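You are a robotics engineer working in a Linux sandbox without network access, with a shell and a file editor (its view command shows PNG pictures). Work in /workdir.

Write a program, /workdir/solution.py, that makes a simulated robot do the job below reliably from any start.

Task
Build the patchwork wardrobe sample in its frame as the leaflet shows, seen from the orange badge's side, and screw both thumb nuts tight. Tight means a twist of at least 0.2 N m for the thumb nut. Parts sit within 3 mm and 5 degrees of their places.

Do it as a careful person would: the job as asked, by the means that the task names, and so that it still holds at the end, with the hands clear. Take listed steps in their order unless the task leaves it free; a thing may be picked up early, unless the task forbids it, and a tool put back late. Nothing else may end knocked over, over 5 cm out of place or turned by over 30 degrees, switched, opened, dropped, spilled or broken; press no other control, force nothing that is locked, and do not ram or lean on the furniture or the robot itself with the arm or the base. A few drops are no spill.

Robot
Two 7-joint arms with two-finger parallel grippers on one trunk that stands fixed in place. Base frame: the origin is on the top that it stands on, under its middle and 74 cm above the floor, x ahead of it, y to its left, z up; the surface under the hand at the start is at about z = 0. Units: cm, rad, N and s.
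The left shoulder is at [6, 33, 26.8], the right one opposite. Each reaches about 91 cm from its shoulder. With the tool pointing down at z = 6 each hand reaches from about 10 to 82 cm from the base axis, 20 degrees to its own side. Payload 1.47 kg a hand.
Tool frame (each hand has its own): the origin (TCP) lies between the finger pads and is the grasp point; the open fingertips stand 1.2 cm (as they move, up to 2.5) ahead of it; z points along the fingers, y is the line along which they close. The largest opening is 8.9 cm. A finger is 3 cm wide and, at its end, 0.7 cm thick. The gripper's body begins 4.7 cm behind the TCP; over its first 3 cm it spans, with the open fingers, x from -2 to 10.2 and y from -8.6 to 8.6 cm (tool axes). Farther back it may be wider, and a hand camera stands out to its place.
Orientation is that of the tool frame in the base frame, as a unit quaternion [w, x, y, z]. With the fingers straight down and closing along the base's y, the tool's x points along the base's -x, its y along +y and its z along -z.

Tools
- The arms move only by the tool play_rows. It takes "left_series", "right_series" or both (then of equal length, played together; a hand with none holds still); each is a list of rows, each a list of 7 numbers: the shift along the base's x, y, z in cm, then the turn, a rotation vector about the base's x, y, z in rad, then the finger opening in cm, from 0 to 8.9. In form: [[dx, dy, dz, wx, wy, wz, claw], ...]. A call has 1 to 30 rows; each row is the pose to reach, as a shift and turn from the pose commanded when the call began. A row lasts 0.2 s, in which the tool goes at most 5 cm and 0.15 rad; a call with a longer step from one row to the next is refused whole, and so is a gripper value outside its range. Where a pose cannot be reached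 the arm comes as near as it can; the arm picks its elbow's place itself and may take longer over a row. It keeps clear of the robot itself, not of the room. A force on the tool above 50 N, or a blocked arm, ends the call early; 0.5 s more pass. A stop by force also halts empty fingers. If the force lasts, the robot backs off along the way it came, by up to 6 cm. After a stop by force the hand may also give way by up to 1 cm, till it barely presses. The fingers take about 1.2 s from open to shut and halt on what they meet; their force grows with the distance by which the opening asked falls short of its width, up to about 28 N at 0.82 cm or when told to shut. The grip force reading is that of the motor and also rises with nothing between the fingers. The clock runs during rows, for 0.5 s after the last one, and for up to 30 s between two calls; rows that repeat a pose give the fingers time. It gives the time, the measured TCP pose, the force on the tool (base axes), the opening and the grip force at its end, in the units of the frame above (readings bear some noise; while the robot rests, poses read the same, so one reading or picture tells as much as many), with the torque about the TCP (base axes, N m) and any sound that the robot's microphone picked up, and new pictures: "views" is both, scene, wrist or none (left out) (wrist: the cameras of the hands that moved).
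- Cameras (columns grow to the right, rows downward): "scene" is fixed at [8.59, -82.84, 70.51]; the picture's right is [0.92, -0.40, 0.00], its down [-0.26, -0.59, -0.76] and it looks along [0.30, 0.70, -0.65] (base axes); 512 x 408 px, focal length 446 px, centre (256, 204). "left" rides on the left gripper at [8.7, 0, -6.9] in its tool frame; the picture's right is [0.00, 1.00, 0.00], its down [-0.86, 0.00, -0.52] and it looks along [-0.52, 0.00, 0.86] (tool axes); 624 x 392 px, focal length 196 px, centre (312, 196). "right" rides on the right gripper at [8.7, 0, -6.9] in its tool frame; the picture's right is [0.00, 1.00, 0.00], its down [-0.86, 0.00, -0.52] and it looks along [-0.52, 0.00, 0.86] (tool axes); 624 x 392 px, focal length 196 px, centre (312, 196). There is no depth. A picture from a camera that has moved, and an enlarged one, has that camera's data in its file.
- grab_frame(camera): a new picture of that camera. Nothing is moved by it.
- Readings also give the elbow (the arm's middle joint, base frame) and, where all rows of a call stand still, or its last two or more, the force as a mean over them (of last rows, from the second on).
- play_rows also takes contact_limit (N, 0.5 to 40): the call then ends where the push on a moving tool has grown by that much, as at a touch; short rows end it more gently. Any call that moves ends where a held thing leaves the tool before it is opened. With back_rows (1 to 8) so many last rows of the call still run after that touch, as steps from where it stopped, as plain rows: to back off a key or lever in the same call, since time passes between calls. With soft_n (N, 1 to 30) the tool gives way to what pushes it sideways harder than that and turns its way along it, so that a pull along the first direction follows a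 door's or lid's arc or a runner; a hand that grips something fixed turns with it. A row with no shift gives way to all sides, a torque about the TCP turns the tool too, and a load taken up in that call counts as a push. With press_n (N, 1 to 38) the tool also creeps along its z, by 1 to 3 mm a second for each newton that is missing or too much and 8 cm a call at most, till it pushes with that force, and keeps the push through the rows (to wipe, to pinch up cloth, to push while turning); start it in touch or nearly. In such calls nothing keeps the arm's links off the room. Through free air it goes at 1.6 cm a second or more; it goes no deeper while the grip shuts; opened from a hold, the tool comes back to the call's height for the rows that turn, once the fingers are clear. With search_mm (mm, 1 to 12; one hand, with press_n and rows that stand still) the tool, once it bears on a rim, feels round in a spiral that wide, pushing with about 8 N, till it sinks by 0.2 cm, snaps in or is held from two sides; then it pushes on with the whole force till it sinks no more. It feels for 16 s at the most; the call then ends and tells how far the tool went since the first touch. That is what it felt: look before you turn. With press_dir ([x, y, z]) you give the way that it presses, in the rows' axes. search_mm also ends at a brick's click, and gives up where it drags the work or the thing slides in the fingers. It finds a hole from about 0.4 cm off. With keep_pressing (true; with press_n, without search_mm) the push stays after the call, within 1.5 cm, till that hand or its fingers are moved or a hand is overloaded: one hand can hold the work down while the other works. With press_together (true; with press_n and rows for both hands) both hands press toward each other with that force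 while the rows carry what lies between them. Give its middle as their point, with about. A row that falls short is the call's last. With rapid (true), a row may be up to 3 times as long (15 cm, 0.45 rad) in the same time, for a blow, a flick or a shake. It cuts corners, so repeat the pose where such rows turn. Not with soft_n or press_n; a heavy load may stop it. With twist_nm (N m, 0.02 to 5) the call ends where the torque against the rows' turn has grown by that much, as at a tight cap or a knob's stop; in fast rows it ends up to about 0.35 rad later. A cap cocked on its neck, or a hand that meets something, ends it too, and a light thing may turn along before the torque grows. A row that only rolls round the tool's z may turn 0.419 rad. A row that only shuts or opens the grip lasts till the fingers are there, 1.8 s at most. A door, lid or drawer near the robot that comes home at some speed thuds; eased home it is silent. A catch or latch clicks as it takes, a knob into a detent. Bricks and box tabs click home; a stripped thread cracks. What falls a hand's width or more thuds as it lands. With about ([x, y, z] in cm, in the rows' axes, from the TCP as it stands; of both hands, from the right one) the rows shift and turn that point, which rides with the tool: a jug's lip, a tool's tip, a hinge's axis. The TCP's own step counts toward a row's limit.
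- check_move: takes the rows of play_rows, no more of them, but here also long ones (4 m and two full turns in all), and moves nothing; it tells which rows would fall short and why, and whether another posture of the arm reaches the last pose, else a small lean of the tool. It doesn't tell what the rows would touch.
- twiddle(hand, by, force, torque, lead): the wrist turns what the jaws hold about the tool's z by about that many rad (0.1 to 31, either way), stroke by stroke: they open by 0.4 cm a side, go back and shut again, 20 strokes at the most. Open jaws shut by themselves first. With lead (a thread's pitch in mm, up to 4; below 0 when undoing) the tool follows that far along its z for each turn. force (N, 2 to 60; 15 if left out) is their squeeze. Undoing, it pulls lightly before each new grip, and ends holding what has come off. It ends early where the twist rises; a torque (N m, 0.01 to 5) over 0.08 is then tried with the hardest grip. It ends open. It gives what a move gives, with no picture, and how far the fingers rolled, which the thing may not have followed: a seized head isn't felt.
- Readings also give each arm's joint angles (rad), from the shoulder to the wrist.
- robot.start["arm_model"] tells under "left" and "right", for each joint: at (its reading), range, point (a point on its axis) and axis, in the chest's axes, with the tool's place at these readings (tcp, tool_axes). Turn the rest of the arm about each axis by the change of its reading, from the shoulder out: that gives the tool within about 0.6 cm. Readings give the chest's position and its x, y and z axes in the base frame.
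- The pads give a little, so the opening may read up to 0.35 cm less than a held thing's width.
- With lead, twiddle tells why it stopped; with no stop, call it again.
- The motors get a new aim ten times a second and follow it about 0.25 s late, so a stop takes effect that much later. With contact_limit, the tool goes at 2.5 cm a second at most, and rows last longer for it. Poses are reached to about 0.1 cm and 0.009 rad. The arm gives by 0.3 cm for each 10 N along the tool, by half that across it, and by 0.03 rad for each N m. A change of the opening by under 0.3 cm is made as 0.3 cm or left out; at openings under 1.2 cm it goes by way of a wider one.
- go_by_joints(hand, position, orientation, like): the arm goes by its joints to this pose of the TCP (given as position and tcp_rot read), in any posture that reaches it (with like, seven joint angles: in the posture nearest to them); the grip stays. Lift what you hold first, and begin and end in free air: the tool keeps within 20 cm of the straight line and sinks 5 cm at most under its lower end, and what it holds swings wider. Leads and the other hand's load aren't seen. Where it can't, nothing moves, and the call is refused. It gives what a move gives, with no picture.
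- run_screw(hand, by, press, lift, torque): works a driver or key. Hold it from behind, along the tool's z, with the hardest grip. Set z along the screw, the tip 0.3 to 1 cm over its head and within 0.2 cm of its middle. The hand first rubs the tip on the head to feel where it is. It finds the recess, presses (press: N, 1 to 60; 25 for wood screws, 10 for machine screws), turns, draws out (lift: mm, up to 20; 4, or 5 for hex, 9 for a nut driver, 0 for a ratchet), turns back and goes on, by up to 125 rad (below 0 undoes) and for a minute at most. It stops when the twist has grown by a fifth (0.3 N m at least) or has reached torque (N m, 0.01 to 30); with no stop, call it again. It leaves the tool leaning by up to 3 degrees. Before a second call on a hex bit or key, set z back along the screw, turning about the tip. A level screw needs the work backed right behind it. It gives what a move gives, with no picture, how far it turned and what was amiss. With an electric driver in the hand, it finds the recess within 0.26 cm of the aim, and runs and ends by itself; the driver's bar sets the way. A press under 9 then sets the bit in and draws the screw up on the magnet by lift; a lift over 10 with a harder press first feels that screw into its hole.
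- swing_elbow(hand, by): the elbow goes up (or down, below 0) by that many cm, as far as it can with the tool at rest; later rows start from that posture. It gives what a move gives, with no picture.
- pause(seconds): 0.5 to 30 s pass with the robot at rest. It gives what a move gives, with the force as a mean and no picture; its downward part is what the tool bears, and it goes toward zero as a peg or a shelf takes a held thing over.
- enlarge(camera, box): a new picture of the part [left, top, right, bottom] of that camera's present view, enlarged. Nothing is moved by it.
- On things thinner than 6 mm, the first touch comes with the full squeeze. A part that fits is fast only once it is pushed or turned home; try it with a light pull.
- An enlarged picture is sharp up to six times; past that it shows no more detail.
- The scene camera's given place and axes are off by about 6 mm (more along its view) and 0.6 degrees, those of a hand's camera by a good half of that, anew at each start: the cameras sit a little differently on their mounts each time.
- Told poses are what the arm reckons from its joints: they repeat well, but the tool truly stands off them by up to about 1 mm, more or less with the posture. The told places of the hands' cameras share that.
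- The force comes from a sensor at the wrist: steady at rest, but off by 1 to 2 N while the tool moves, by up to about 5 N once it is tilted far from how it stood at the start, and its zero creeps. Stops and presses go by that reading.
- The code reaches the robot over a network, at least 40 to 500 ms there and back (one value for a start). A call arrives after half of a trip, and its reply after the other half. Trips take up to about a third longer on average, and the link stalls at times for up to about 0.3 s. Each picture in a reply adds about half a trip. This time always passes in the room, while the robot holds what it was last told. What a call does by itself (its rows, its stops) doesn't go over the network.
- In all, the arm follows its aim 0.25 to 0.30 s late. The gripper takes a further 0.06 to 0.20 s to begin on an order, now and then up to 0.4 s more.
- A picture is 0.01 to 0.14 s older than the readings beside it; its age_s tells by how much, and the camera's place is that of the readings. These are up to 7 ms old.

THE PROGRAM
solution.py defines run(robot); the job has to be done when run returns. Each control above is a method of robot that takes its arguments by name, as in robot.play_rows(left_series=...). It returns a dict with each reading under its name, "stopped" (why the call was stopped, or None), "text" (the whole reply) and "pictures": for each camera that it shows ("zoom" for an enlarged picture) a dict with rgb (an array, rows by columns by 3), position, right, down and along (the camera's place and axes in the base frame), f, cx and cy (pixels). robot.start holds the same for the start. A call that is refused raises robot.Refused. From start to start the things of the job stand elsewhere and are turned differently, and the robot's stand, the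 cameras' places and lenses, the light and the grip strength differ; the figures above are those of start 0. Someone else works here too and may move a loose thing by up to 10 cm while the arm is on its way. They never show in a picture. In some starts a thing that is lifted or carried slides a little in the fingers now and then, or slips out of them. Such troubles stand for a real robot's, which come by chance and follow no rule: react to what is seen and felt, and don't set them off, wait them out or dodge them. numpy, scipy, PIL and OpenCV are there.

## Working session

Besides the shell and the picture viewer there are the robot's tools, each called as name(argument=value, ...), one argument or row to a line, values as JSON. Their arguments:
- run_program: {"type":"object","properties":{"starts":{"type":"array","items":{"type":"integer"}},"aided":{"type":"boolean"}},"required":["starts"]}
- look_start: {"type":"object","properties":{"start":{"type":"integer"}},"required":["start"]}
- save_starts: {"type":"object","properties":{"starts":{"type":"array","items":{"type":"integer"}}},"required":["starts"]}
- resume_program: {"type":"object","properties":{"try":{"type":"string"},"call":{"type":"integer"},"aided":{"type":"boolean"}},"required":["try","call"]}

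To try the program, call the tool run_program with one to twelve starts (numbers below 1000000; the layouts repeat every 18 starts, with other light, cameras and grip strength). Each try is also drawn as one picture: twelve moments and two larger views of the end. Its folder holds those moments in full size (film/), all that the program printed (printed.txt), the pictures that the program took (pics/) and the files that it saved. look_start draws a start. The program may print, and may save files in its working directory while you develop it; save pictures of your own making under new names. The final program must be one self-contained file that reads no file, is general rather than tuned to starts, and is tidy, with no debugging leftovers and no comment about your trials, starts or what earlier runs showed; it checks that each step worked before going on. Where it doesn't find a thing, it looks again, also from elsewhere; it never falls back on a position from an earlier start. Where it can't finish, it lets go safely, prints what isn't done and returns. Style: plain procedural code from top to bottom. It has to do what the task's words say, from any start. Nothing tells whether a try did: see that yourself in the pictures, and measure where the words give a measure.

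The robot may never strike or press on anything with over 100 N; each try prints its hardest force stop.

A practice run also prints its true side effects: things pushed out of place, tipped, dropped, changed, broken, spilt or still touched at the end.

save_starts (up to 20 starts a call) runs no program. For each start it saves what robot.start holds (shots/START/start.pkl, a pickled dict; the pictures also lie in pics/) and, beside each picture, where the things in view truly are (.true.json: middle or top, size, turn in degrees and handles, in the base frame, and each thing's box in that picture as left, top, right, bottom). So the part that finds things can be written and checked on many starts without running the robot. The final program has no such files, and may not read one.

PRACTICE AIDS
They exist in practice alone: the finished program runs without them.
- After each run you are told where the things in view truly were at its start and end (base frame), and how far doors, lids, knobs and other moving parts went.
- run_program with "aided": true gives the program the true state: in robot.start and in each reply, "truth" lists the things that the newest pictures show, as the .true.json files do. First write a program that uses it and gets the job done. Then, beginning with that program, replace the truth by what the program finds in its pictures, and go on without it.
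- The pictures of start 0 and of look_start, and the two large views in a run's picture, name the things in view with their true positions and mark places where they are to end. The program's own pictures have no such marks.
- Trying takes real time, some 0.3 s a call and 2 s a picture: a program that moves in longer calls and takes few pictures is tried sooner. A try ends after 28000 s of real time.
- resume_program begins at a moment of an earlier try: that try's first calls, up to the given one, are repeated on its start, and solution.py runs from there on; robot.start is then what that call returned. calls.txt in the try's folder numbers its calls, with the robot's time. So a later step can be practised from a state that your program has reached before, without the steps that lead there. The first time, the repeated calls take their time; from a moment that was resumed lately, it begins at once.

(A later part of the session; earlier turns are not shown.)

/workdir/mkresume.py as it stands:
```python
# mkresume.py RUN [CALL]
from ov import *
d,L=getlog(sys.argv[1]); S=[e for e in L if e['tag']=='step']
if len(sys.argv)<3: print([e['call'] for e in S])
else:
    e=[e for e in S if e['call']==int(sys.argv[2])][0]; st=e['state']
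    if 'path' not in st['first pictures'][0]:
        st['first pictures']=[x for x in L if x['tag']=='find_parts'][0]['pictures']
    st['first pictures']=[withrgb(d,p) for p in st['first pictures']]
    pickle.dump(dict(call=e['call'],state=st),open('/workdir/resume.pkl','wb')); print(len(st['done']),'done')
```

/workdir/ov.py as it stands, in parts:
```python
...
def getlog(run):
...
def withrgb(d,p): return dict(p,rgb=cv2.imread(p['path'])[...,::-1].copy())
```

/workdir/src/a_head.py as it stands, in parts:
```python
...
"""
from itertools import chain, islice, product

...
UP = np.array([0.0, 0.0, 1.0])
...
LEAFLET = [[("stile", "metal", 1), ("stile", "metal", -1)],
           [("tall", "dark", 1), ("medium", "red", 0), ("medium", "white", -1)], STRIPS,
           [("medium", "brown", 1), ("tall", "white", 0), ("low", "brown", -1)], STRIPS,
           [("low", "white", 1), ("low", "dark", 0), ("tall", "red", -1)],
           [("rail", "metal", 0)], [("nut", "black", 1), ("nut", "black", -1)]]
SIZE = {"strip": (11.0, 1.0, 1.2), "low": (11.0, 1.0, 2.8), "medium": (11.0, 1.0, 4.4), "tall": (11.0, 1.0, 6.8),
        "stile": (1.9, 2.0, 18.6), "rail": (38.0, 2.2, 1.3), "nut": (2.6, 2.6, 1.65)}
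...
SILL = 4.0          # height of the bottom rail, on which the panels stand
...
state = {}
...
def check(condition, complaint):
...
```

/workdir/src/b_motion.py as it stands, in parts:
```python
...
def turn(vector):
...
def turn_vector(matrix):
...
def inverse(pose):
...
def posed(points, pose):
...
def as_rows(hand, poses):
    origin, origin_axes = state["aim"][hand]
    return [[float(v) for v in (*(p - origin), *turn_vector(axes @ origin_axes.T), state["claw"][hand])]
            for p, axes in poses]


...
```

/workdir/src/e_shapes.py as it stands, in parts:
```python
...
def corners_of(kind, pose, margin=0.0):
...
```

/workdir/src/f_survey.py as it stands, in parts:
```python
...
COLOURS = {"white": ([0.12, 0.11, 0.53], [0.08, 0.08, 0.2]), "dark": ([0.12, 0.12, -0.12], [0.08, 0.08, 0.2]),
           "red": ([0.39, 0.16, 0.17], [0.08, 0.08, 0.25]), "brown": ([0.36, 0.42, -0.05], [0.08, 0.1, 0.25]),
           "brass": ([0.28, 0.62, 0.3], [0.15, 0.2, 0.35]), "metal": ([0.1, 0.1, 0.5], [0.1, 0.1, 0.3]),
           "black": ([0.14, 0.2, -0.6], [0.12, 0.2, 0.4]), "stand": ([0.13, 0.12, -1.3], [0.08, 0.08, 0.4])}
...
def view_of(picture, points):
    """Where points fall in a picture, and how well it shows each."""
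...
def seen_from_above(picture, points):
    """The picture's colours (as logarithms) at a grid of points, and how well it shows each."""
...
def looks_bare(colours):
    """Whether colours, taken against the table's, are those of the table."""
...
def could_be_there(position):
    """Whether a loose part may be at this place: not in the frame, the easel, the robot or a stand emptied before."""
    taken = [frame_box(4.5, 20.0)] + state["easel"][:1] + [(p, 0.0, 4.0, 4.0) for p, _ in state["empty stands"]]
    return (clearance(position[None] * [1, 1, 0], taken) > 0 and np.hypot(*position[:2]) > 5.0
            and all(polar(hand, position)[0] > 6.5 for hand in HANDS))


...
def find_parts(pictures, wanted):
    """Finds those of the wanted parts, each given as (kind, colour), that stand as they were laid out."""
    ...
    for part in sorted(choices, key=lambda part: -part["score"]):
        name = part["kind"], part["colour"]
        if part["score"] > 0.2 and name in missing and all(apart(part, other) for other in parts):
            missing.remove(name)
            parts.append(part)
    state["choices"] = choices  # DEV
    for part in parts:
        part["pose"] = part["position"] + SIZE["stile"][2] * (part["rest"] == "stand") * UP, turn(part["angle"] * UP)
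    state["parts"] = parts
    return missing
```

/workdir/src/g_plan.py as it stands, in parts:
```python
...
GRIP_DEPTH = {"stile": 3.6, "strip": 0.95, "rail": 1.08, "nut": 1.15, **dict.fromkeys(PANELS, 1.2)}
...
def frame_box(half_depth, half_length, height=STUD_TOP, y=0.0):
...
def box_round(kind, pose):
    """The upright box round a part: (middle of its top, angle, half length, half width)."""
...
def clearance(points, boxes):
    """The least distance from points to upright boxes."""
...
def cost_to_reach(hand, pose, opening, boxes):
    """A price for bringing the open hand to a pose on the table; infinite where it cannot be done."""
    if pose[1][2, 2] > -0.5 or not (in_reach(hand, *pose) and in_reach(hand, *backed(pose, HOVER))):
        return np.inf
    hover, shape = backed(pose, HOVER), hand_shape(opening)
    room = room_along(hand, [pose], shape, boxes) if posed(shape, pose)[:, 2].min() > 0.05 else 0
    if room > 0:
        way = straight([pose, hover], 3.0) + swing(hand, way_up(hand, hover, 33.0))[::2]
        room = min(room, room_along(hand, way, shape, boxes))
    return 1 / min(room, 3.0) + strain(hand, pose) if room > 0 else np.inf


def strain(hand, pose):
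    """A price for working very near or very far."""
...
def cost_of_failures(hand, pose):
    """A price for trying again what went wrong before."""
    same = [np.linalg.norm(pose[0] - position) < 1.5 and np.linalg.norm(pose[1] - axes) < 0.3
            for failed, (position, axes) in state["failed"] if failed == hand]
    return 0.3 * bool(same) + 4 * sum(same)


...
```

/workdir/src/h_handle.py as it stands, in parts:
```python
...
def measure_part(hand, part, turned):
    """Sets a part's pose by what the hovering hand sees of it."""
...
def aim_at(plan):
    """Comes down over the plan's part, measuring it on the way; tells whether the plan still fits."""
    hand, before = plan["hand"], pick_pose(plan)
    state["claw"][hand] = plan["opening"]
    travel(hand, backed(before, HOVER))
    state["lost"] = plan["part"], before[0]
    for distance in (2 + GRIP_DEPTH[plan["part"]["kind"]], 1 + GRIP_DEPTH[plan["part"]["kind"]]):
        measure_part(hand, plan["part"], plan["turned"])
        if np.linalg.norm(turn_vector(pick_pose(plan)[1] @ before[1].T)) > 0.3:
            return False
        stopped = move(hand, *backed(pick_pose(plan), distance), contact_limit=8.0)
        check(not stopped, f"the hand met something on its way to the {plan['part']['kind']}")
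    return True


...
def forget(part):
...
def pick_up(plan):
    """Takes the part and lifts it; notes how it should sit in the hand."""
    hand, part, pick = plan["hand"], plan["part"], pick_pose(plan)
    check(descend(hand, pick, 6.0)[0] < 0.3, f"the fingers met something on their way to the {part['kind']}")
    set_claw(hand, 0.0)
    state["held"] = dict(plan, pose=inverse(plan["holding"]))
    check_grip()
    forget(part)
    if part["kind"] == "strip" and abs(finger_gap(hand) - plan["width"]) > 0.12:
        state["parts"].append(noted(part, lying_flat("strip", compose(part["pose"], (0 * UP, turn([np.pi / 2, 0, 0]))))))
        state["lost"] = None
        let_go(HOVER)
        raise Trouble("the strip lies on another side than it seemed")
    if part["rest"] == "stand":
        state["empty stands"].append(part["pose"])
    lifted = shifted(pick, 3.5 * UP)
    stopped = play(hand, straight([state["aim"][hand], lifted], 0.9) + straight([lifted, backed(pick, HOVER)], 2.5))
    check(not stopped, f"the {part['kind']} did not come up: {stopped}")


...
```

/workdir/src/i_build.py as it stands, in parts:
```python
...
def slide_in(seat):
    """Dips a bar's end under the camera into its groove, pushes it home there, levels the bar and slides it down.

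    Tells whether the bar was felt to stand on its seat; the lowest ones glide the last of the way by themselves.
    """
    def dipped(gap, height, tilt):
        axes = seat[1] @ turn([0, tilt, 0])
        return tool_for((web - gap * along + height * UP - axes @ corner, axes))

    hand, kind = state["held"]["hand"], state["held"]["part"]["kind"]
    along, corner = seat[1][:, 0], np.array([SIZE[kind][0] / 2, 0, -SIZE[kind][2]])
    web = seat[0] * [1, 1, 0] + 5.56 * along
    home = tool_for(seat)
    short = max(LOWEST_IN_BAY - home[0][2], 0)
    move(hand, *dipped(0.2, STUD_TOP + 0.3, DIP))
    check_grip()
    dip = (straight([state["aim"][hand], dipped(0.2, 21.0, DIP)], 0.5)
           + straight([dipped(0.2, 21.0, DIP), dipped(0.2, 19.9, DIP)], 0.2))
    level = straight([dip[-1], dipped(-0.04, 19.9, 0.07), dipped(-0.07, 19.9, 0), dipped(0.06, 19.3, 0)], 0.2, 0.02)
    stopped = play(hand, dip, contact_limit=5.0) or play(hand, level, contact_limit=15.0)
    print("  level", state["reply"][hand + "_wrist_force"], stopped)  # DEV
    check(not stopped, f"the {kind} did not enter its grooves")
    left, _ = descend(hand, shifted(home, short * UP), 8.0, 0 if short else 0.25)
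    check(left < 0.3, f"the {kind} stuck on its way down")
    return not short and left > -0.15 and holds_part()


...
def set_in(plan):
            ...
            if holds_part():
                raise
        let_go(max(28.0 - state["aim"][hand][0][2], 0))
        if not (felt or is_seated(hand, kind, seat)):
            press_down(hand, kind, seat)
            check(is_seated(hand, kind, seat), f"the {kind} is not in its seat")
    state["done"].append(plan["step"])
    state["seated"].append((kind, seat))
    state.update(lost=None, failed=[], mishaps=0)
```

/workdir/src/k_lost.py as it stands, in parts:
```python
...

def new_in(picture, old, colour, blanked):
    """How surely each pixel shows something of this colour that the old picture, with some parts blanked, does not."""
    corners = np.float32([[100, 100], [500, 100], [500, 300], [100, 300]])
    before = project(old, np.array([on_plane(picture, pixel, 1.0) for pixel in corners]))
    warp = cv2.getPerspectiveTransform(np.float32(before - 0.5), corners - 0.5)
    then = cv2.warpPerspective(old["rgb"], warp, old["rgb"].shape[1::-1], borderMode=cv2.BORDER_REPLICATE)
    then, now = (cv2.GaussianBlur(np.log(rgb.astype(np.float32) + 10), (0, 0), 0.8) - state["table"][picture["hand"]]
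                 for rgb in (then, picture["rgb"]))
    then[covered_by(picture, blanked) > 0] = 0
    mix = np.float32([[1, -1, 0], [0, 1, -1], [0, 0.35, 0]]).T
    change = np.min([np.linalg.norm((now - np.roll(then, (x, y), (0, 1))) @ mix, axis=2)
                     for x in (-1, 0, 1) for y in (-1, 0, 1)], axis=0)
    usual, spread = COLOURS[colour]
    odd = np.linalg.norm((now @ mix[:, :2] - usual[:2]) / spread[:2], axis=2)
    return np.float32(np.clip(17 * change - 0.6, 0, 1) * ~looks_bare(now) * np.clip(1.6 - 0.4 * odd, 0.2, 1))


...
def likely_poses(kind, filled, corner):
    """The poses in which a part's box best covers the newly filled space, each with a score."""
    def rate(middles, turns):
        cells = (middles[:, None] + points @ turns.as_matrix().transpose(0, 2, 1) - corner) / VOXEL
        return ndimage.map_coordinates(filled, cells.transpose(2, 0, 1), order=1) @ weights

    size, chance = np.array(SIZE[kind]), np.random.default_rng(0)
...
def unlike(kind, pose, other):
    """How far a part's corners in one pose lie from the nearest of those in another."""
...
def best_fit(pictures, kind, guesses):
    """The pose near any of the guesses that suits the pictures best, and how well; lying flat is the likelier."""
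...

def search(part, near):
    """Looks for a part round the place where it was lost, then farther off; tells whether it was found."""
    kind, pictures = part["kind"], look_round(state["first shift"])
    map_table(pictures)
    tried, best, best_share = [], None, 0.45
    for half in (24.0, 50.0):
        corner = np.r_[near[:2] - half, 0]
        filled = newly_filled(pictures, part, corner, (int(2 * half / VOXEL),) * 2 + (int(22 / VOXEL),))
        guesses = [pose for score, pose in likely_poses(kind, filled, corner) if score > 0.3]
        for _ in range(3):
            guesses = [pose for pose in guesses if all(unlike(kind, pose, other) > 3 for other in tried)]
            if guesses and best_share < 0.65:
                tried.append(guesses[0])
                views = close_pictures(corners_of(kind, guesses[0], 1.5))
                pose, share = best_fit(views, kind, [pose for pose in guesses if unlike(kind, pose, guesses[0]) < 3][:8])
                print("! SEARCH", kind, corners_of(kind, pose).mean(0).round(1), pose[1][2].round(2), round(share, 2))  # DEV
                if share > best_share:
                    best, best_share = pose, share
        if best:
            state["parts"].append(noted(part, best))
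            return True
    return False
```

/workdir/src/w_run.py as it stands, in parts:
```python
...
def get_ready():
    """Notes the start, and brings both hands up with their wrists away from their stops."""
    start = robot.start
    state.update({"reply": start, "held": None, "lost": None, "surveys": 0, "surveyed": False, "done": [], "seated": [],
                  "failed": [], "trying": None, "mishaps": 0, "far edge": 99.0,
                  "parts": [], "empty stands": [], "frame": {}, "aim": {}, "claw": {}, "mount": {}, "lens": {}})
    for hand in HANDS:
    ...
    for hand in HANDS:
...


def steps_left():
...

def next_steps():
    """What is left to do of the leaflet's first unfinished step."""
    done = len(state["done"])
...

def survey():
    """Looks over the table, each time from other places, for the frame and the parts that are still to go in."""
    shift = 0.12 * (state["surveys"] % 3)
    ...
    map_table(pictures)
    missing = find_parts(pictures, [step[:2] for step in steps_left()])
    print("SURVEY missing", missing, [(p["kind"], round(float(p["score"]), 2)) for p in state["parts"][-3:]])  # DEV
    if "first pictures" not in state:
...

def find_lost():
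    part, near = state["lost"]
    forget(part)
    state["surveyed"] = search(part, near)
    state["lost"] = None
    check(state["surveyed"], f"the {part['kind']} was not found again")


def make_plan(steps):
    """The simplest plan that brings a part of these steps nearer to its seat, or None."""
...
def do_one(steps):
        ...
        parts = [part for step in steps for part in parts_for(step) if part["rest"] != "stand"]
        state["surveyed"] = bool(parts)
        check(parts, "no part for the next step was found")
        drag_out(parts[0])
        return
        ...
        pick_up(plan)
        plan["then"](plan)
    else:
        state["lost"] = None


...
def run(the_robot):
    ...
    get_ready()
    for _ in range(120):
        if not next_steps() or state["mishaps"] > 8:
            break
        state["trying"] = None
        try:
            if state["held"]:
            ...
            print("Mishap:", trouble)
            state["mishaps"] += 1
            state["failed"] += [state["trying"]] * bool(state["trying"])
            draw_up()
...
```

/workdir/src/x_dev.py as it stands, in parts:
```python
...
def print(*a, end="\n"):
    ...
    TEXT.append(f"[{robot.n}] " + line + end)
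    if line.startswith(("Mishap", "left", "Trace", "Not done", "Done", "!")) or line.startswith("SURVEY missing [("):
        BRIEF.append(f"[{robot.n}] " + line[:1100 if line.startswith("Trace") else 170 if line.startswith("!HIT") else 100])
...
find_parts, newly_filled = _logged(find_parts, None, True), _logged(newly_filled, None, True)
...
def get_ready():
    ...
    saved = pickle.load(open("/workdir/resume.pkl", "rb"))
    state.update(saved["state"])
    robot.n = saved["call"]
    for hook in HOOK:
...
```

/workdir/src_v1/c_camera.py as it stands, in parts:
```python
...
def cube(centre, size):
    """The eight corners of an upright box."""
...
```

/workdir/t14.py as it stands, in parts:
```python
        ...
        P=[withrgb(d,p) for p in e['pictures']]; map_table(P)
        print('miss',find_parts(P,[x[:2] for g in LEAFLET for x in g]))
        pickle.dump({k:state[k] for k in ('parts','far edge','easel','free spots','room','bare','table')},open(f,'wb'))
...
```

```bash
cd /workdir; awk -F'[][]' '($2>=215 && $2<=290)' runs/024_start67/dev.txt | cut -c1-420 | head -24; echo; awk -F'[][]' '($2>=215 && $2<=230)' runs/024_start69/dev.txt | cut -c1-420
```

```text
[216]   down 0.0 [-0.01  0.06] [0.0, 0.2, -0.3] None
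[223] HELD medium [-0.081 -0.074  0.044 -0.004 -0.014  0.002] 0.84 0.94
[224] FRAME [ 0.03 -0.05] 1.0
[227]   level [0.2, 0.2, -0.7] None
[229]   down 0.05 [ 0.   -0.04] [0.0, -0.3, -0.6] None
[233] SEATED -0.16 1.0
[234] CANNOT [26.  7.  8.] [0.187, -0.621, 0.391, 2.403, 0.23, 1.325, 2.028] left hand would fall short: row 23, 24, 25, 26, 27, 28, 29, 30 (row 23: the arm would meet the robot's body; short by 0.1 cm and 1.658 rad; another posture of the arm reaches the last pose)
[236] CANNOT [37. 35. 33.] [0.187, -0.621, 0.391, 2.403, 0.23, 1.325, 2.028] left hand would fall short: row 30 (row 30: the arm would meet the robot's body; short by 0.1 cm and 0.087 rad; another posture of the arm reaches the last pose)
[237] CANNOT [26.  7.  8.] [0.187, -0.621, 0.391, 2.403, 0.23, 1.325, 2.028] left hand would fall short: row 22, 23, 24, 25, 26, 27, 28, 29, 30 (row 22: the arm would meet the robot's body; short by 0.1 cm and 1.466 rad; another posture of the arm reaches the last pose)
[239] CANNOT [37. 35. 33.] [0.187, -0.621, 0.391, 2.403, 0.23, 1.325, 2.028] left hand would fall short: row 30 (row 30: the arm would meet the robot's body; short by 0.1 cm and 0.087 rad; another posture of the arm reaches the last pose)
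[241] CANNOT [37. 35. 33.] [0.187, -0.621, 0.391, 2.403, 0.23, 1.325, 2.028] left hand would fall short: row 30 (row 30: the arm would meet the robot's body; short by 0.1 cm and 0.087 rad; another posture of the arm reaches the last pose)
[243] CANNOT [37. 35. 33.] [0.187, -0.621, 0.391, 2.403, 0.23, 1.325, 2.028] left hand would fall short: row 30 (row 30: the arm would meet the robot's body; short by 0.1 cm and 0.087 rad; another posture of the arm reaches the last pose)
[246] CANNOT [26.  9.  8.] [-0.827, -0.243, -0.66, 1.799, -0.147, 1.536, 0.131] right hand would fall short: row 24, 25, 26, 27, 28, 29, 30 (row 24: the arm would meet the robot's body; short by 1.2 cm and 2.042 rad; another posture of the arm reaches the last pose)
[247] PLAN ('tall', 'dark', 1) right [26.   7.9  6.8] 0.5 put_down 357.2
[251] PART tall [ 0.28  0.1  -0.01  0.  ] [0.91 0.84] table
[253] PART tall [ 0.02 -0.05  0.04 -0.  ] [0.86 0.65] table
[255]   down -0.05 [-0.01  0.  ] [0.1, -0.4, 0.0] None
[258] CANNOT [26.  9.  8.] [0.194, -0.014, 0.902, 2.222, 0.014, 0.929, 2.662] right hand would fall short: row 23, 24, 25, 26, 27, 28, 29, 30 (row 23: the arm would meet the robot's body; short by 0.0 cm and 2.025 rad; another posture of the arm reaches the last pose)
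[262] HELD tall [-0.065 -0.091  0.014 -0.007 -0.01   0.002] 0.95 0.95
[264]   down -0.07 [0.02 0.13] [0.1, -0.3, 0.4] stopped in row 16 (right hand): the force on the tool changed by as mu
[267] RELAX right [0.459, -0.182, 0.564, 1.648, 0.096, 1.646, -0.087] [268] [0.902, -0.152, 0.182, 1.651, 0.026, 1.641, -0.024] None
[271] CANNOT [26.  7.  8.] [-0.386, -0.382, -0.969, 1.787, -0.312, 1.581, 0.276] left hand would fall short: row 23, 24, 25, 26, 27, 28, 29, 30 (row 23: the arm would meet the robot's body; short by 0.8 cm and 1.623 rad; another posture of the arm reaches the last pose)
[273] CANNOT [37. 35. 33.] [-0.386, -0.382, -0.969, 1.787, -0.312, 1.581, 0.276] left hand would fall short: row 30 (row 30: the arm would meet the robot's body; short by 0.1 cm and 0.087 rad; another posture of the arm reaches the last pose)
[274] CANNOT [26.  7.  8.] [-0.386, -0.382, -0.969, 1.787, -0.312, 1.581, 0.276] left hand would fall short: row 21, 22, 23, 24, 25, 26, 27, 28, 29, 30 (row 21: the arm would meet the robot's body; short by 0.7 cm and 1.431 rad; another posture of the arm reaches the last pose)

[217]   level [1.0, -0.1, -1.0] None
[219]   down 0.0 [ 0.03 -0.08] [-1.2, -0.5, 3.7] None
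[222] CANNOT [40. 46.  6.] [0.396, -0.414, -0.143, 2.288, -0.056, 1.269, -1.292] left hand would fall short: row 23, 24, 25, 26, 27, 28, 29, 30 (row 23: the arm would meet the robot's body; short by 0.1 cm and 0.681 rad; another posture of the arm reaches the last pose)
[223] CANNOT [40. 46.  6.] [0.396, -0.414, -0.143, 2.288, -0.056, 1.269, -1.292] left hand would fall short: row 23, 24, 25, 26, 27, 28, 29, 30 (row 23: the arm would meet the robot's body; short by 0.1 cm and 0.681 rad; another posture of the arm reaches the last pose)
[225] PLAN ('medium', 'red', 0) left [40.2 44.6  5. ] 113.7 set_in 376.2
[228] PART medium [-0.01 -0.02  0.03  0.  ] [0.72 0.88] rack
[229] Mishap: the hand met something on its way to the medium
```

```bash
cd /workdir; awk -F'[][]' '($2>=352 && $2<=366) || ($2>=437 && $2<=482) || ($2>=688 && $2<=712)' runs/024_start63/dev.txt | grep -v CANNOT| cut -c1-200; echo; awk -F'[][]' '($2>=555 && $2<=600)' runs/024_start70/dev.txt | cut -c1-200; grep -h ELBOW runs/024_start6[359]/dev.txt runs/024_start70/dev.txt| cut -c1-200 | head -12; grep -c CANNOT runs/024*/dev.txt
```

```text
[353] ! SEARCH strip [13.9 16.3  0.6] [-0.  0.  1.] 0.79
[357] PLAN ('strip', 'brass', 0) left [42.2 12.6  1.2] 1.0 set_in 519.7
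[360] PART strip [-0.07 -0.1  -0.09 -0.  ] [0.98] table
[362] PART strip [-0.02  0.   -0.05  0.  ] [0.98] table
[364]   down 0.04 [-0.01 -0.02] [-0.1, 0.2, 0.5] None
[366] Mishap: the strip did not come up: stopped in row 7 (left hand): the held thing left the tool; the commanded pose is now the measured one
[437] ! SEARCH strip [43.1 11.7  0.5] [0. 1. 0.] 0.93
[442] PLAN ('strip', 'brass', 0) right [13.9 16.3  1.2] 1.1 set_in 629.1
[446] PART strip [0.02 0.07 0.   0.01] [0.86] table
[448] PART strip [ 0.03  0.01  0.02 -0.  ] [0.95] table
[450]   down -0.03 [-0.02  0.  ] [0.6, -0.5, -0.1] None
[457] HELD strip [-0.171 -0.062  0.023 -0.    -0.007 -0.003] 1.0 1.0
[458] FRAME [0.1  0.06] 1.0
[461]   level [0.6, -0.5, -0.3] None
[462]   down -0.03 [0.06 0.01] [0.0, -0.8, 0.4] stopped in row 28 (right hand): the force on the tool changed by as mu
[465] RELAX right [0.286, -0.173, 0.534, 1.646, 0.091, 1.649, -0.079] [466] [0.871, -0.147, 0.024, 1.646, 0.005, 1.646, -0.002] None
[471] PLAN ('strip', 'brass', -1) left [15.2 -1.9  1.2] 1.1 set_in 690.0
[475] PART strip [ 0.1  -0.09 -0.08 -0.  ] [1.] table
[477] PART strip [-0.02 -0.02 -0.04  0.  ] [1.] table
[479]   down 0.01 [-0.01 -0.  ] [-0.1, -0.1, 0.1] None
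[481] Mishap: the strip did not come up: stopped in row 7 (left hand): the held thing left the tool; the commanded pose is now the measured one
[688] ! SEARCH strip [10.6 -2.5  0.6] [ 0. -0. -1.] 0.85
[701] PLAN ('strip', 'brass', 1) right [10.6 -2.5  1.2] 4.3 set_in 1004.0
[703] ELBOW right 6 [0.265, -0.939, 0.688, 2.257, 0.545, 1.681, 1.911] [704] 1 [0.927, -0.67, 0.333, 2.293, 0.209, 1.494, 2.306] None [ 0.02 -0.05  0.02]
[706] PART strip [ 0.01  0.12 -0.05  0.01] [1.] table
[708] PART strip [ 0.02  0.03 -0.01 -0.  ] [1.] table
[710]   down 0.71 [0.01 0.07] [0.3, -0.2, 1.3] stopped in row 5 (right hand): the force on the tool changed by as muc
[710] Mishap: the fingers met something on their way to the strip

[556] PART tall [ 0.05 -0.14  0.05 -0.01] [0.72 1.  ] rack
[558] PART tall [-0.01  0.05  0.04 -0.  ] [0.81 0.93] rack
[560]   down -0.05 [0.01 0.05] [0.2, 0.4, -0.9] None
[567] HELD tall [-0.114 -0.092 -0.036 -0.004 -0.011 -0.   ] 0.97 0.97
[568] FRAME [ 0.07 -0.01] 1.0
[571]   level [0.3, 0.7, -1.5] None
[572]   down 0.35 [0.   0.02] [-1.3, 1.2, 1.3] stopped in row 17 (right hand): the force on the tool changed by as mu
[572] Mishap: the tall stuck on its way down
[578] HELD tall [-0.034  0.008  0.02   0.005  0.     0.   ] 0.93 0.93
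[580]   down 0.41 [0.03 0.03] [-0.3, 0.4, -0.7] stopped in row 10 (right hand): the force on the tool changed by as mu
[584] PLAN ('low', 'white', 1) right [ 57.5 -32.2   2.8] 1.2 set_in 958.5
[587] PART low [0.11 0.02 0.04 0.02] [0.95 0.72] table
[589] PART low [ 0.02 -0.    0.02 -0.01] [0.91 0.67] table
[591]   down -0.03 [0.02 0.01] [0.1, 0.8, -0.9] None
[598] HELD low [-0.014  0.057  0.028 -0.001 -0.012  0.001] 0.96 0.96
[599] FRAME [0.1  0.02] 0.97
[218] ELBOW left 5 [-0.115, -0.759, 0.846, 2.054, 0.541, 1.637, 1.876] [219] 1 [0.478, -0.476, 0.517, 2.084, 0.229, 1.484, 2.19] None [ 0.01 -0.01  0.  ]
[412] ELBOW left 4 [0.25, -0.881, 0.571, 2.142, 0.442, 1.772, -0.565] [413] 1 [0.752, -0.707, 0.335, 2.166, 0.216, 1.651, -0.269] None [-0.    0.01 -0.01]
[615] ELBOW right 9 [0.098, -1.051, 0.733, 2.239, 0.632, 1.768, 2.033] [616] 1 [0.929, -0.661, 0.332, 2.292, 0.199, 1.487, 2.55] None [ 0.08 -0.02 -0.05]
[621] ELBOW right 14 [0.093, -1.225, -0.681, 2.032, -0.756, 2.1, 0.977] [622] 1 [-1.089, -0.628, -0.333, 2.122, -0.192, 1.621, 0.225] None [ 0.03  0.   -0.04]
[634] ELBOW right 4 [0.251, -0.88, 0.572, 2.142, 0.438, 1.77, -0.56] [635] 1 [0.752, -0.705, 0.337, 2.164, 0.213, 1.649, -0.272] None [ 0.01  0.02 -0.05]
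[703] ELBOW right 6 [0.265, -0.939, 0.688, 2.257, 0.545, 1.681, 1.911] [704] 1 [0.927, -0.67, 0.333, 2.293, 0.209, 1.494, 2.306] None [ 0.02 -0.05  0.02]
[713] ELBOW right 13 [0.031, -1.182, -0.691, 2.04, -0.728, 2.053, 0.935] [714] 1 [-1.038, -0.639, -0.365, 2.122, -0.211, 1.625, 0.255] None [ 0.07 -0.01 -0.04]
[726] ELBOW right 4 [0.29, -0.855, 0.56, 2.14, 0.419, 1.759, -0.538] [727] 1 [0.801, -0.691, 0.307, 2.164, 0.194, 1.648, -0.243] None [ 0.    0.01 -0.07]
[779] ELBOW left 7 [-0.033, -0.913, 0.784, 2.142, 0.597, 1.716, 1.274] [780] 1 [0.674, -0.574, 0.426, 2.185, 0.225, 1.497, 1.682] None [ 0.05  0.02 -0.03]
[796] ELBOW right 6 [0.288, -0.922, 0.682, 2.257, 0.527, 1.672, 1.93] [797] 1 [0.97, -0.656, 0.309, 2.293, 0.185, 1.491, 2.332] None [ 0.01 -0.04 -0.09]
[806] ELBOW right 13 [0.042, -1.194, -0.689, 2.039, -0.733, 2.061, 0.941] [807] 1 [-1.086, -0.628, -0.337, 2.124, -0.19, 1.618, 0.227] None [ 0.04 -0.01 -0.07]
[819] ELBOW right 4 [0.258, -0.878, 0.567, 2.142, 0.435, 1.768, -0.562] [820] 1 [0.757, -0.705, 0.333, 2.166, 0.213, 1.649, -0.267] None [ 0.03 -0.02 -0.01]
runs/024_start63/dev.txt:97
runs/024_start65/dev.txt:71
runs/024_start67/dev.txt:886
runs/024_start69/dev.txt:66
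runs/024_start70/dev.txt:37
```

```bash
cd /workdir; cat > t25.py <<'E'
# t25.py RUN CALL : shows the filled volume of a logged search and its candidates
from ov import *
d,L=getlog(sys.argv[1]); first=[withrgb(d,p) for p in [e for e in L if e['tag']=='find_parts'][0]['pictures']]
e=[e for e in L if e['tag']=='newly_filled' and e['call']>=int(sys.argv[2])][0]
state.update(e['state']); state['first pictures']=first; S=[withrgb(d,p) for p in e['pictures']]; _,part,corner,counts=e['args']
F=newly_filled(S,part,corner,counts); C=likely_poses(part['kind'],F,corner); out=[]
for s,p in C:
    if all(unlike(part['kind'],p,q)>3 for q in out) and len(out)<6: out.append(p); print(round(float(s),2),corners_of(part['kind'],p).mean(0).round(1))
ims=[cv2.resize(cv2.cvtColor(np.uint8(255*np.clip(x,0,1))[::-1,::-1],cv2.COLOR_GRAY2RGB),(392,392),interpolation=0) for x in (F[...,1],F.max(2))]
m=np.array([[float(v) for v in sys.argv[3:6]]]); p=max(S,key=lambda p:view_of(p,m)[1][0])
cv2.imwrite('/tmp/a.png',np.hstack(ims+[p['rgb']])[...,::-1]); print(corner)
E
python3 t25.py 024_start63 530 11 -1 0.5
```

```text
0.59 [32.1 -0.3  5.6]
0.56 [32.  -3.1  5.4]
0.54 [32.  -2.   4.2]
0.54 [32.3  3.5  7.1]
0.53 [11.8  2.1  5.9]
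0.53 [32.2  3.2  5.4]
[ -8.47 -24.86   0.  ]
```

View /tmp/a.png

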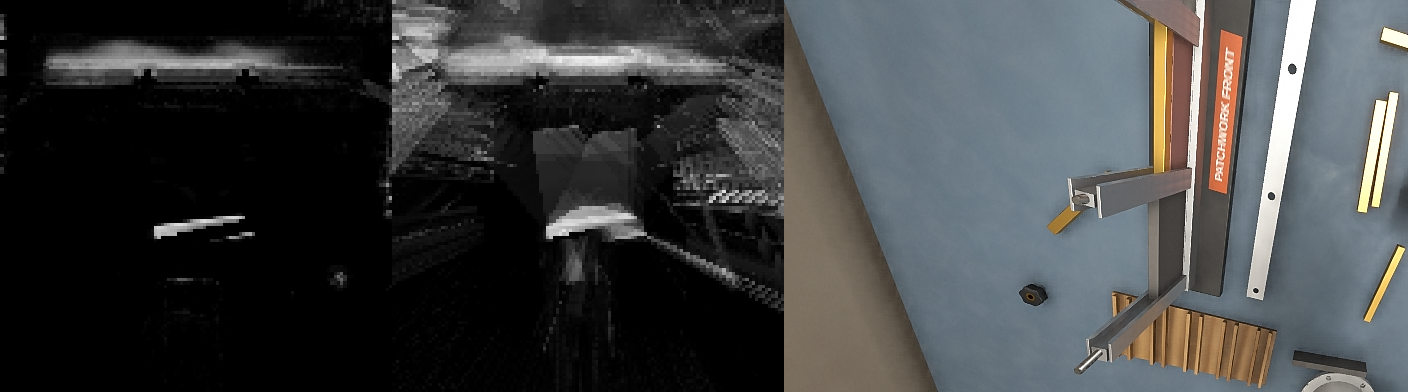

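```bash
cd /workdir; cat t19.py | head -30; python3 - <<'E'
def sub(f,a,b):
    s=open(f).read(); assert s.count(a)==1,(f,a,s.count(a)); open(f,'w').write(s.replace(a,b))
f='src/b_motion.py'
sub(f,'''    origin, origin_axes = state["aim"][hand]
    return [[float(v) for v in (*(p - origin), *turn_vector(axes @ origin_axes.T), state["claw"][hand])]
            for p, axes in poses]
''','''    """Rows for the poses, with turns that run on smoothly past half a turn."""
    (origin, origin_axes), rows, last = state["aim"][hand], [], np.zeros(3)
    for position, axes in poses:
        w = turn_vector(axes @ origin_axes.T)
        whole_turn = 2 * np.pi * w / max(np.linalg.norm(w), 1e-9)
        last = min((w, w - whole_turn), key=lambda option: np.linalg.norm(option - last))
        rows.append([float(v) for v in (*(position - origin), *last, state["claw"][hand])])
    return rows
''')
f='src/g_plan.py'
sub(f,'''    if room > 0:
        way =''','''    if room > 0.15:
        way =''')
sub(f,'strain(hand, pose) if room > 0 else np.inf','strain(hand, pose) if room > 0.15 else np.inf')
sub(f,'''    return 0.3 * bool(same) + 4 * sum(same)
''','''    return 0.3 * bool(same) + (0, 4, np.inf)[min(sum(same), 2)]
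''')
f='src/i_build.py'
sub(f,'check(left < 0.3, f"the {kind} stuck','check(left < 0.9, f"the {kind} stuck')
sub(f,'not short and left > -0.15 and','not short and abs(left) < 0.15 and')

f='src/k_lost.py'
sub(f,'''def new_in(''','''def likeness(colours, name):
    """From 1 down to 0.1: how well colours, taken against the table's, suit any face of a part of this colour."""
    usual, spread = COLOURS[name]
    off = colours @ np.float32([[1, 0, 0], [-1, 1, 1], [0, -1, 0]]) - usual
    off[..., 2] = np.maximum(np.abs(off[..., 2] + 0.15) - 0.45, 0)
    return np.clip(1.6 - 0.4 * np.linalg.norm(off / spread, axis=-1), 0.1, 1)


def new_in(''')
sub(f,'''    usual, spread = COLOURS[colour]
    odd = np.linalg.norm((now @ mix[:, :2] - usual[:2]) / spread[:2], axis=2)
    return np.float32(np.clip(17 * change - 0.6, 0, 1) * ~looks_bare(now) * np.clip(1.6 - 0.4 * odd, 0.2, 1))
''','''    return np.float32(np.clip(17 * change - 0.6, 0, 1) * ~looks_bare(now) * likeness(now, colour))
''')
sub(f,'''        return ndimage.map_coordinates(filled, cells.transpose(2, 0, 1), order=1) @ weights
''','''        lowest = middles[:, 2] - np.abs(turns.as_matrix()[:, 2]) @ size / 2
        floating = np.abs(lowest) + np.maximum(lowest - 2, 0)
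        return ndimage.map_coordinates(filled, cells.transpose(2, 0, 1), order=1) @ weights - 0.04 * floating.clip(0, 6)
''')
sub(f,'''def search(''','''def could_be(part, pose, pictures):
    """Whether this is a place for the part: clear of the frame and of its like, and of its colour in the pictures."""
    kind = part["kind"]
    inner = posed(0.6 * cube(0 * UP, SIZE[kind]) - SIZE[kind][2] / 2 * UP, pose)
    inner = np.linspace(inner, inner[::-1], 5).reshape(-1, 3)
    colours = [seen_from_above(view, inner[None])[0][0] - state["table"][view["hand"]] for view in pictures]
    others = state["seated"] + [(other["kind"], other["pose"]) for other in state["parts"]]
    print("  like", np.round([likeness(c, part["colour"]).mean() for c in colours], 2), round(clearance(inner, [frame_box(4.5, 20.0, 1.6), frame_box(1.2, 19.0, SILL)]), 1))  # DEV
    return (any(likeness(colour, part["colour"]).mean() > 0.55 for colour in colours)
            and clearance(inner, [frame_box(4.5, 20.0, 1.6), frame_box(1.2, 19.0, SILL)]) > -0.2
            and all(unlike(kind, pose, other) > 0.8 for name, other in others if name == kind))


def search(''')
sub(f,'''                if share > best_share:
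''','''                if share > best_share and could_be(part, pose, views):
''')
sub(f,'if score > 0.3]','if score > 0.25]')
E
cat > t24.py <<'E'
# replay logged searches:  t24.py RUN[:lo:hi]...
from ov import *
for r in sys.argv[1:]:
    r,lo,hi=(r.split(':')+[0,1e9])[:3] if ':' in r else (r,0,1e9)
    d,L=getlog(r); first=[withrgb(d,p) for p in [e for e in L if e['tag']=='find_parts'][0]['pictures']]
    for e in L:
        if not float(lo)<=e['call']<=float(hi): continue
        if e['tag']=='newly_filled':
            state.update(e['state']); state['first pictures']=first; S=[withrgb(d,p) for p in e['pictures']]; _,part,corner,counts=e['args']; t=time.time()
            C=likely_poses(part['kind'],newly_filled(S,part,corner,counts),corner); out=[]
            for s,p in C:
                if all(unlike(part['kind'],p,q)>3 for _,q in out) and len(out)<3: out.append((s,p))
            print(r[4:],e['call'],part['kind'],[(round(float(s),2),corners_of(part['kind'],p).mean(0).round(1).tolist()) for s,p in out])
        if e['tag']=='best_fit':
            P=[withrgb(d,p) for p in e['pictures']]; _,kind,G=e['args']
            pose,share=best_fit(P,kind,G); print('   ',e['call'],len(P),corners_of(kind,pose).mean(0).round(2),pose[1][2].round(2),round(share,2),end=' '); could_be(part,pose,P)
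E
timeout 570 python3 t24.py 024_start63:0:700 022_start57 023_start63 023_start61:700:1100 024_start69
```

```text
from ov import *
def drops():
    for run in ('021_start54','021_start47','021_start49'):
        d,L=getlog(run); first=[e for e in L if e['tag']=='find_parts'][0]
        prev=first
        for e in L:
            if e['tag']=='drop': yield d,first,prev,e; prev=e
def pics(d,e):
    fs=sorted([f for f in glob.glob(d+'/pics/*.json') if 'true' not in f],key=lambda f:int(f.split('/')[-1].split('_')[0]))
    return [withrgb(d,p) for p in e['pictures']]
if __name__=='__main__':
    ims=[]
    for d,first,prev,e in drops():
        state.update(e['state']); A,B=pics(d,prev),pics(d,e); best=None
        for a,b in zip(A,B):
            la,lb=[cv2.GaussianBlur(np.log(p['rgb'].astype(np.float32)+10),(0,0),1) for p in (a,b)]
            k=np.ones((7,7),np.uint8); df=np.maximum(lb-cv2.dilate(la,k),cv2.erode(la,k)-lb).max(2)>0.15
            c=project(b,np.r_[e['where'][:2],1.0]); s=np.linalg.norm((c-[312,196])/[312,196])
            if best is None or s<best[0]: best=(s,b,df,c)
        s,b,df,c=best; im=b['rgb'].copy(); im[df&~cv2.erode(df.astype(np.uint8),np.ones((3,3),np.uint8)).astype(bool)]=(0,255,0)
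        cv2.circle(im,tuple(c.astype(int)),4,(255,0,255),-1); cv2.putText(im,f"{d[-2:]} {e['call']} {e['step'][:2]}",(3,22),0,.8,(255,255,0),2); ims.append(im)
    mont(ims,4,'/tmp/a.png',.62)
start63 334 strip [(0.84, [13.8, 16.4, 0.9]), (0.66, [14.2, 15.4, 3.0]), (0.66, [10.9, 15.2, 5.1])]
    353 3 [13.89 16.35  0.59] [-0.  0.  1.] 0.79   like [1.   1.   0.99] 8.8
start63 427 strip [(0.84, [43.1, 11.7, 0.8])]
    437 3 [43.13 11.74  0.51] [0. 1. 0.] 0.93   like [1.   0.63 1.  ] 5.7
start63 542 strip [(0.55, [11.8, 2.2, 5.3]), (0.52, [12.1, -1.3, 0.9]), (0.48, [12.1, 0.6, 5.1])]
    555 4 [32.15 -0.41  5.34] [0.01 0.39 0.92] 0.37   like [0.13 0.42 0.11 1.  ] 0.9
    565 3 [31.21 -3.03  0.69] [-0. -0.  1.] 0.48   like [0.1  0.48 0.49] -1.3
    575 3 [31.08 -1.47  0.58] [ 0. -0.  1.] 0.32   like [0.15 0.52 0.52] -1.4
start63 677 strip [(0.64, [10.9, -2.3, 0.8]), (0.55, [11.4, 2.0, 5.4])]
    688 3 [10.56 -2.52  0.61] [ 0. -0. -1.] 0.85   like [1.   0.98 0.8 ] 14.6
start57 374 strip [(0.55, [35.6, 23.0, 3.9]), (0.53, [35.7, 24.1, 4.9]), (0.53, [35.8, 21.9, 5.1])]
    383 2 [ 11.97 -13.26   6.69] [-0.91  0.41 -0.02] 0.23   like [0.15 0.92] 24.7
    395 4 [34.47 23.55  0.46] [ 0.  0. -1.] 0.54   like [0.99 0.99 0.92 0.92] 6.2
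start57 490 strip [(0.28, [42.6, 3.4, 5.9]), (0.28, [42.9, 1.8, 0.8]), (0.26, [42.8, -1.2, 0.8])]
    497 1 [ 11.55 -15.65   0.58] [-0.  0.  1.] 0.98   like [0.97] 21.3
start63 471 low [(0.77, [32.4, 52.7, 1.1]), (0.69, [31.2, 50.6, 5.5])]
    483 4 [32.35 52.61  0.5 ] [ 0. -1.  0.] 0.99   like [1.   1.   0.99 1.  ] 30.1
start63 812 tall [(0.77, [46.4, 1.5, 0.8]), (0.66, [46.6, 1.4, 2.1]), (0.64, [46.2, 1.9, 2.3])]
start61 746 strip [(0.86, [14.0, -0.1, 0.7])]
    760 4 [13.99 -0.11  0.48] [ 0. -1. -0.] 0.75   like [1.   0.95 1.   1.  ] 21.5
start61 835 strip [(0.84, [23.0, 6.3, 0.8])]
    849 4 [23.03  6.23  0.6 ] [-0. -0. -1.] 0.83   like [1.   1.   0.94 1.  ] 10.4
start61 1015 low [(0.74, [23.0, -5.7, 2.2])]
    1026 3 [23.02 -5.72  1.39] [ 0.  0. -1.] 0.74   like [1.   0.89 0.95] 12.6
start69 287 medium [(0.61, [40.1, 44.6, 3.0]), (0.6, [40.1, 44.2, 4.1]), (0.59, [40.1, 45.2, 4.2])]
    299 4 [40.22 44.55  2.79] [0.   0.01 1.  ] 0.82   like [1.   0.56 0.91 0.99] 7.2
```

```bash
cd /workdir; python3 - <<'E'
def sub(f,a,b):
    s=open(f).read(); assert s.count(a)==1,(f,a,s.count(a)); open(f,'w').write(s.replace(a,b))
f='src/f_survey.py'
sub(f,'''    """Whether a loose part may be at this place: not in the frame, the easel, the robot or a stand emptied before."""
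    taken = [frame_box(4.5, 20.0)] + state["easel"][:1] + [(p, 0.0, 4.0, 4.0) for p, _ in state["empty stands"]]
''','''    """Whether a further part may be at this place: not in the frame, the easel, the robot or what is known already."""
    taken = [frame_box(4.5, 20.0)] + state["easel"][:1] + [(p, 0.0, 4.0, 4.0) for p, _ in state["empty stands"]]
    taken += [box_round(part["kind"], part["pose"]) for part in state["parts"]]
''')
sub(f,'''    state["parts"] = parts
    return missing
''','''    state["parts"] += parts
''')
f='src/h_handle.py'
sub(f,'''    state["lost"] = plan["part"], before[0]
    for distance in (2 + GRIP_DEPTH[plan["part"]["kind"]], 1 + GRIP_DEPTH[plan["part"]["kind"]]):
        measure_part(hand, plan["part"], plan["turned"])
''','''    for distance in (2 + GRIP_DEPTH[plan["part"]["kind"]], 1 + GRIP_DEPTH[plan["part"]["kind"]]):
        state["lost"] = plan["part"], before[0]
        measure_part(hand, plan["part"], plan["turned"])
        state["lost"] = None
''')
sub(f,'''    state["held"] = dict(plan, pose=inverse(plan["holding"]))
''','''    state["held"], state["lost"] = dict(plan, pose=inverse(plan["holding"])), (part, pick[0])
''')
f='src/w_run.py'
s=open(f).read()
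s=s.replace('''def next_steps():''','''def missing_parts():
    """Kind and colour of the parts that are still to go in and whose places are not known."""
    missing = [step[:2] for step in steps_left()]
    for part in state["parts"]:
        missing.remove((part["kind"], part["colour"]))
    return missing


def next_steps():''')
s=s.replace('for the frame and the parts that are still to go in."""','for the frame and the missing parts."""')
s=s.replace('''    missing = find_parts(pictures, [step[:2] for step in steps_left()])
''','''    find_parts(pictures, missing_parts())
    missing = missing_parts()
''')
a=s.index('def find_lost'); b=s.index('def make_plan')
s=s[:a]+'''def find_lost():
    part, near = state["lost"]
    forget(part)
    if not search(part, near):
        print(f"The {part['kind']} was not found again.")
    state["lost"] = None


'''+s[b:]
s=s.replace('''        state["surveyed"] = bool(parts)
        check(parts, "no part for the next step was found")
''','''        check(parts, "no part for the next step is at hand")
''')
s=s.replace('''        plan["then"](plan)
    else:
        state["lost"] = None
''','''        plan["then"](plan)
''')
s=s.replace('''    for _ in range(120):
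        if not next_steps() or state["mishaps"] > 8:
            break
        state["trying"] = None
''','''    while next_steps() and state["tries"] < 25:
        state["trying"], state["tries"] = None, state["tries"] + 1
''')
s=s.replace('''            state["mishaps"] += 1
''','''            if not state["lost"] and not state["held"] and missing_parts():
                state["surveyed"] = False
''').replace('"mishaps": 0','"tries": 0')
open(f,'w').write(s)
sub('src/i_build.py','mishaps=0','tries=0')
sub('src/x_dev.py','''    state.update(saved["state"])
''','''    state.update({"tries": 0}, **saved["state"])
''')
sub('src/x_dev.py','"Not done", "Done",','"Not done", "Done", "The ",')
sub('t14.py',"print('miss',find_parts(P,[x[:2] for g in LEAFLET for x in g]))","state['parts']=[]; find_parts(P,missing_parts()); print('miss',missing_parts())")
E
./build.sh src/x_dev.py; python3 mkresume.py 024_start63
```

```text
[94, 103, 127, 136, 173, 204, 233, 262, 278, 353, 368, 370, 437, 464, 483, 485, 575, 604, 620, 688, 712, 781, 805, 875, 899, 967, 992, 1061, 1089, 1158, 1182, 1251, 1276, 1345]
```

```bash
cd /workdir; python3 - <<'E'
def sub(f,a,b):
    s=open(f).read(); assert s.count(a)==1,(f,a,s.count(a)); open(f,'w').write(s.replace(a,b))
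sub('src/w_run.py','''    missing = [step[:2] for step in steps_left()]
    for part in state["parts"]:
        missing.remove((part["kind"], part["colour"]))
    return missing
''','''    known = Counter((part["kind"], part["colour"]) for part in state["parts"])
    return list((Counter(step[:2] for step in steps_left()) - known).elements())
''')
sub('src/a_head.py','from itertools','from collections import Counter\nfrom itertools')
E
./build.sh src/x_dev.py; python3 mkresume.py 024_start63 485
```

```text
6 done
```

resume_program(
  try="024_start63",
  call=485,
)

```text
start 63: the program ran to its end; ended at 2213 s after 910 calls; force stops 0; side effects: none; picture: runs/025_start63/film.png
truly, at the start (base frame, cm): grooved stile middle [35.4, 45.4, 10.6], turned -98.0 degrees; grooved stile middle [24.4, -41.7, 10.6], turned -97.0 degrees; tall panel middle [38.7, 27.5, 4.0], turned -90.0 degrees; trim strip middle [10.7, -2.4, 0.6], turned 102.0 degrees; medium panel middle [19.0, -29.6, 2.8], turned -92.0 degrees; medium panel middle [33.9, 27.5, 2.8], turned -90.0 degrees; trim strip middle [5.5, 12.0, 0.6], turned 84.0 degrees; tall panel middle [28.6, -30.0, 4.0], turned -92.0 degrees; trim strip middle [13.7, 9.2, 0.6], turned -7.0 degrees; low panel middle [9.3, 25.4, 1.4], turned 4.0 degrees; medium panel middle [29.1, 27.6, 2.8], turned -90.0 degrees; trim strip middle [15.3, -1.9, 0.6], turned -99.0 degrees; low panel middle [19.9, 41.8, 1.4], turned 40.0 degrees; trim strip middle [42.2, 12.6, 0.6], turned -133.0 degrees; tall panel middle [23.8, -29.8, 4.0], turned -92.0 degrees; top rail middle [21.6, -1.0, 0.7], turned -90.0 degrees
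truly, at the end (base frame, cm): grooved stile middle [30.5, 5.0, 11.6], turned -90.0 degrees; grooved stile middle [30.5, -6.9, 11.6], turned -90.0 degrees; tall panel middle [30.5, 11.0, 7.4], turned -90.0 degrees; trim strip middle [6.9, -3.4, 0.6], turned 95.0 degrees; low panel middle [15.8, -56.1, 1.4], turned -77.0 degrees; medium panel middle [30.6, -1.0, 6.2], turned -90.0 degrees; trim strip middle [30.5, -12.9, 9.0], turned 90.0 degrees; tall panel middle [30.6, -0.9, 13.0], turned -90.0 degrees; low panel middle [9.3, 25.4, 1.4], turned 4.0 degrees; medium panel middle [30.5, -12.9, 6.2], turned -90.0 degrees; trim strip middle [8.3, -7.4, 0.5], turned -85.0 degrees; low panel middle [30.5, -12.8, 11.0], turned 90.0 degrees; trim strip middle [30.6, -12.8, 13.0], turned -90.0 degrees; tall panel middle [23.8, -29.8, 4.0], turned -92.0 degrees; top rail middle [21.6, -1.0, 0.7], turned -90.0 degrees; thumb nut middle [50.0, 25.4, 0.9], turned -10.0 degrees
 their way to the strip
[966] Mishap: the fingers met something on their way to the strip
[984] Mishap: the fingers met something on their way to the strip
[997] Mishap: the fingers met something on their way to the strip
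[1015] Mishap: the fingers met something on their way to the strip
[1029] !PLAN ('strip', 'brass', 1) left [12.3 -1.5  0.5] 1.1 hand_over 1710.3
[1033] Mishap: the strip is not where it was seen
[1104] ! SEARCH strip [ 8.3 -7.5  0.5] [-0. -1. -0.] 0.72
[1129] ! DRAG strip right [8.3 1.7 4.1] [7. 0. 0.] 3.6
[1213] ! SEARCH strip [ 6.9 -3.3  0.7] [0. 0. 1.] 0.63
[1227] ! SEARCH strip [ 7.2 -1.6  5.5] [-1. -0.  0.] 0.39
[1237] ! SEARCH strip [ 7.  -3.   1.4] [-0.28  0.2   0.94] 0.43
[1256] ! DRAG strip left [10.  -9.1  3.9] [6.1 3.5 0. ] 2.2
[1344] ! SEARCH strip [ 8.3 -7.4  0.5] [ 0.  1. -0.] 0.63
[1356] Mishap: the left hand did not get to [ 5. 75. 38.]: the arm fell short
[1359] Mishap: the left hand did not get to [ 5. 75. 38.]: the arm fell short
[1362] Mishap: the left hand did not get to [ 5. 75. 38.]: the arm fell short
[1365] Mishap: the left hand did not get to [ 5. 75. 38.]: the arm fell short
[1368] Mishap: the left hand did not get to [ 5. 75. 38.]: the arm fell short
[1371] Mishap: the left hand did not get to [ 5. 75. 38.]: the arm fell short
[1374] Mishap: the left hand did not get to [ 5. 75. 38.]: the arm fell short
[1377] Mishap: the left hand did not get to [ 5. 75. 38.]: the arm fell short
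[1380] Mishap: the left hand did not get to [ 5. 75. 38.]: the arm fell short
[1383] Mishap: the left hand did not get to [ 5. 75. 38.]: the arm fell short
[1386] Mishap: the left hand did not get to [ 5. 75. 38.]: the arm fell short
[1389] Mishap: the left hand did not get to [ 5. 75. 38.]: the arm fell short
[1392] Mishap: the left hand did not get to [ 5. 75. 38.]: the arm fell short
[1395] Trace Traceback (most recent call last):
  File "solution.py", line 2089, in run
    _run(Counting(r))
    ~~~~^^^^^^^^^^^^^
  File "solution.py", line 2000, in run
    park(hand)
    ~~~~^^^^^^
  File "solution.py", line 314, in park
    travel(hand, pose)
    ~~~~~~^^^^^^^^^^^^
  File "solution.py", line 306, in travel
    check(not stopped, f"the {hand} hand did not get to {np.round(pose[0])}: {stopped}")
    ~~~~~^^^^^^^^^^^^^^^^^^^^^^^^^^^^^^^^^^^^^^^^^^^^^^^^^^^^^^^^^^^^^^^^^^^^^^^^^^^^^^^
  File "solution.py", line 60, in check
    raise Trouble(complaint)
<run_path>.Trouble: the left hand did not get to [ 5. 75. 38.]: the arm fell short
```

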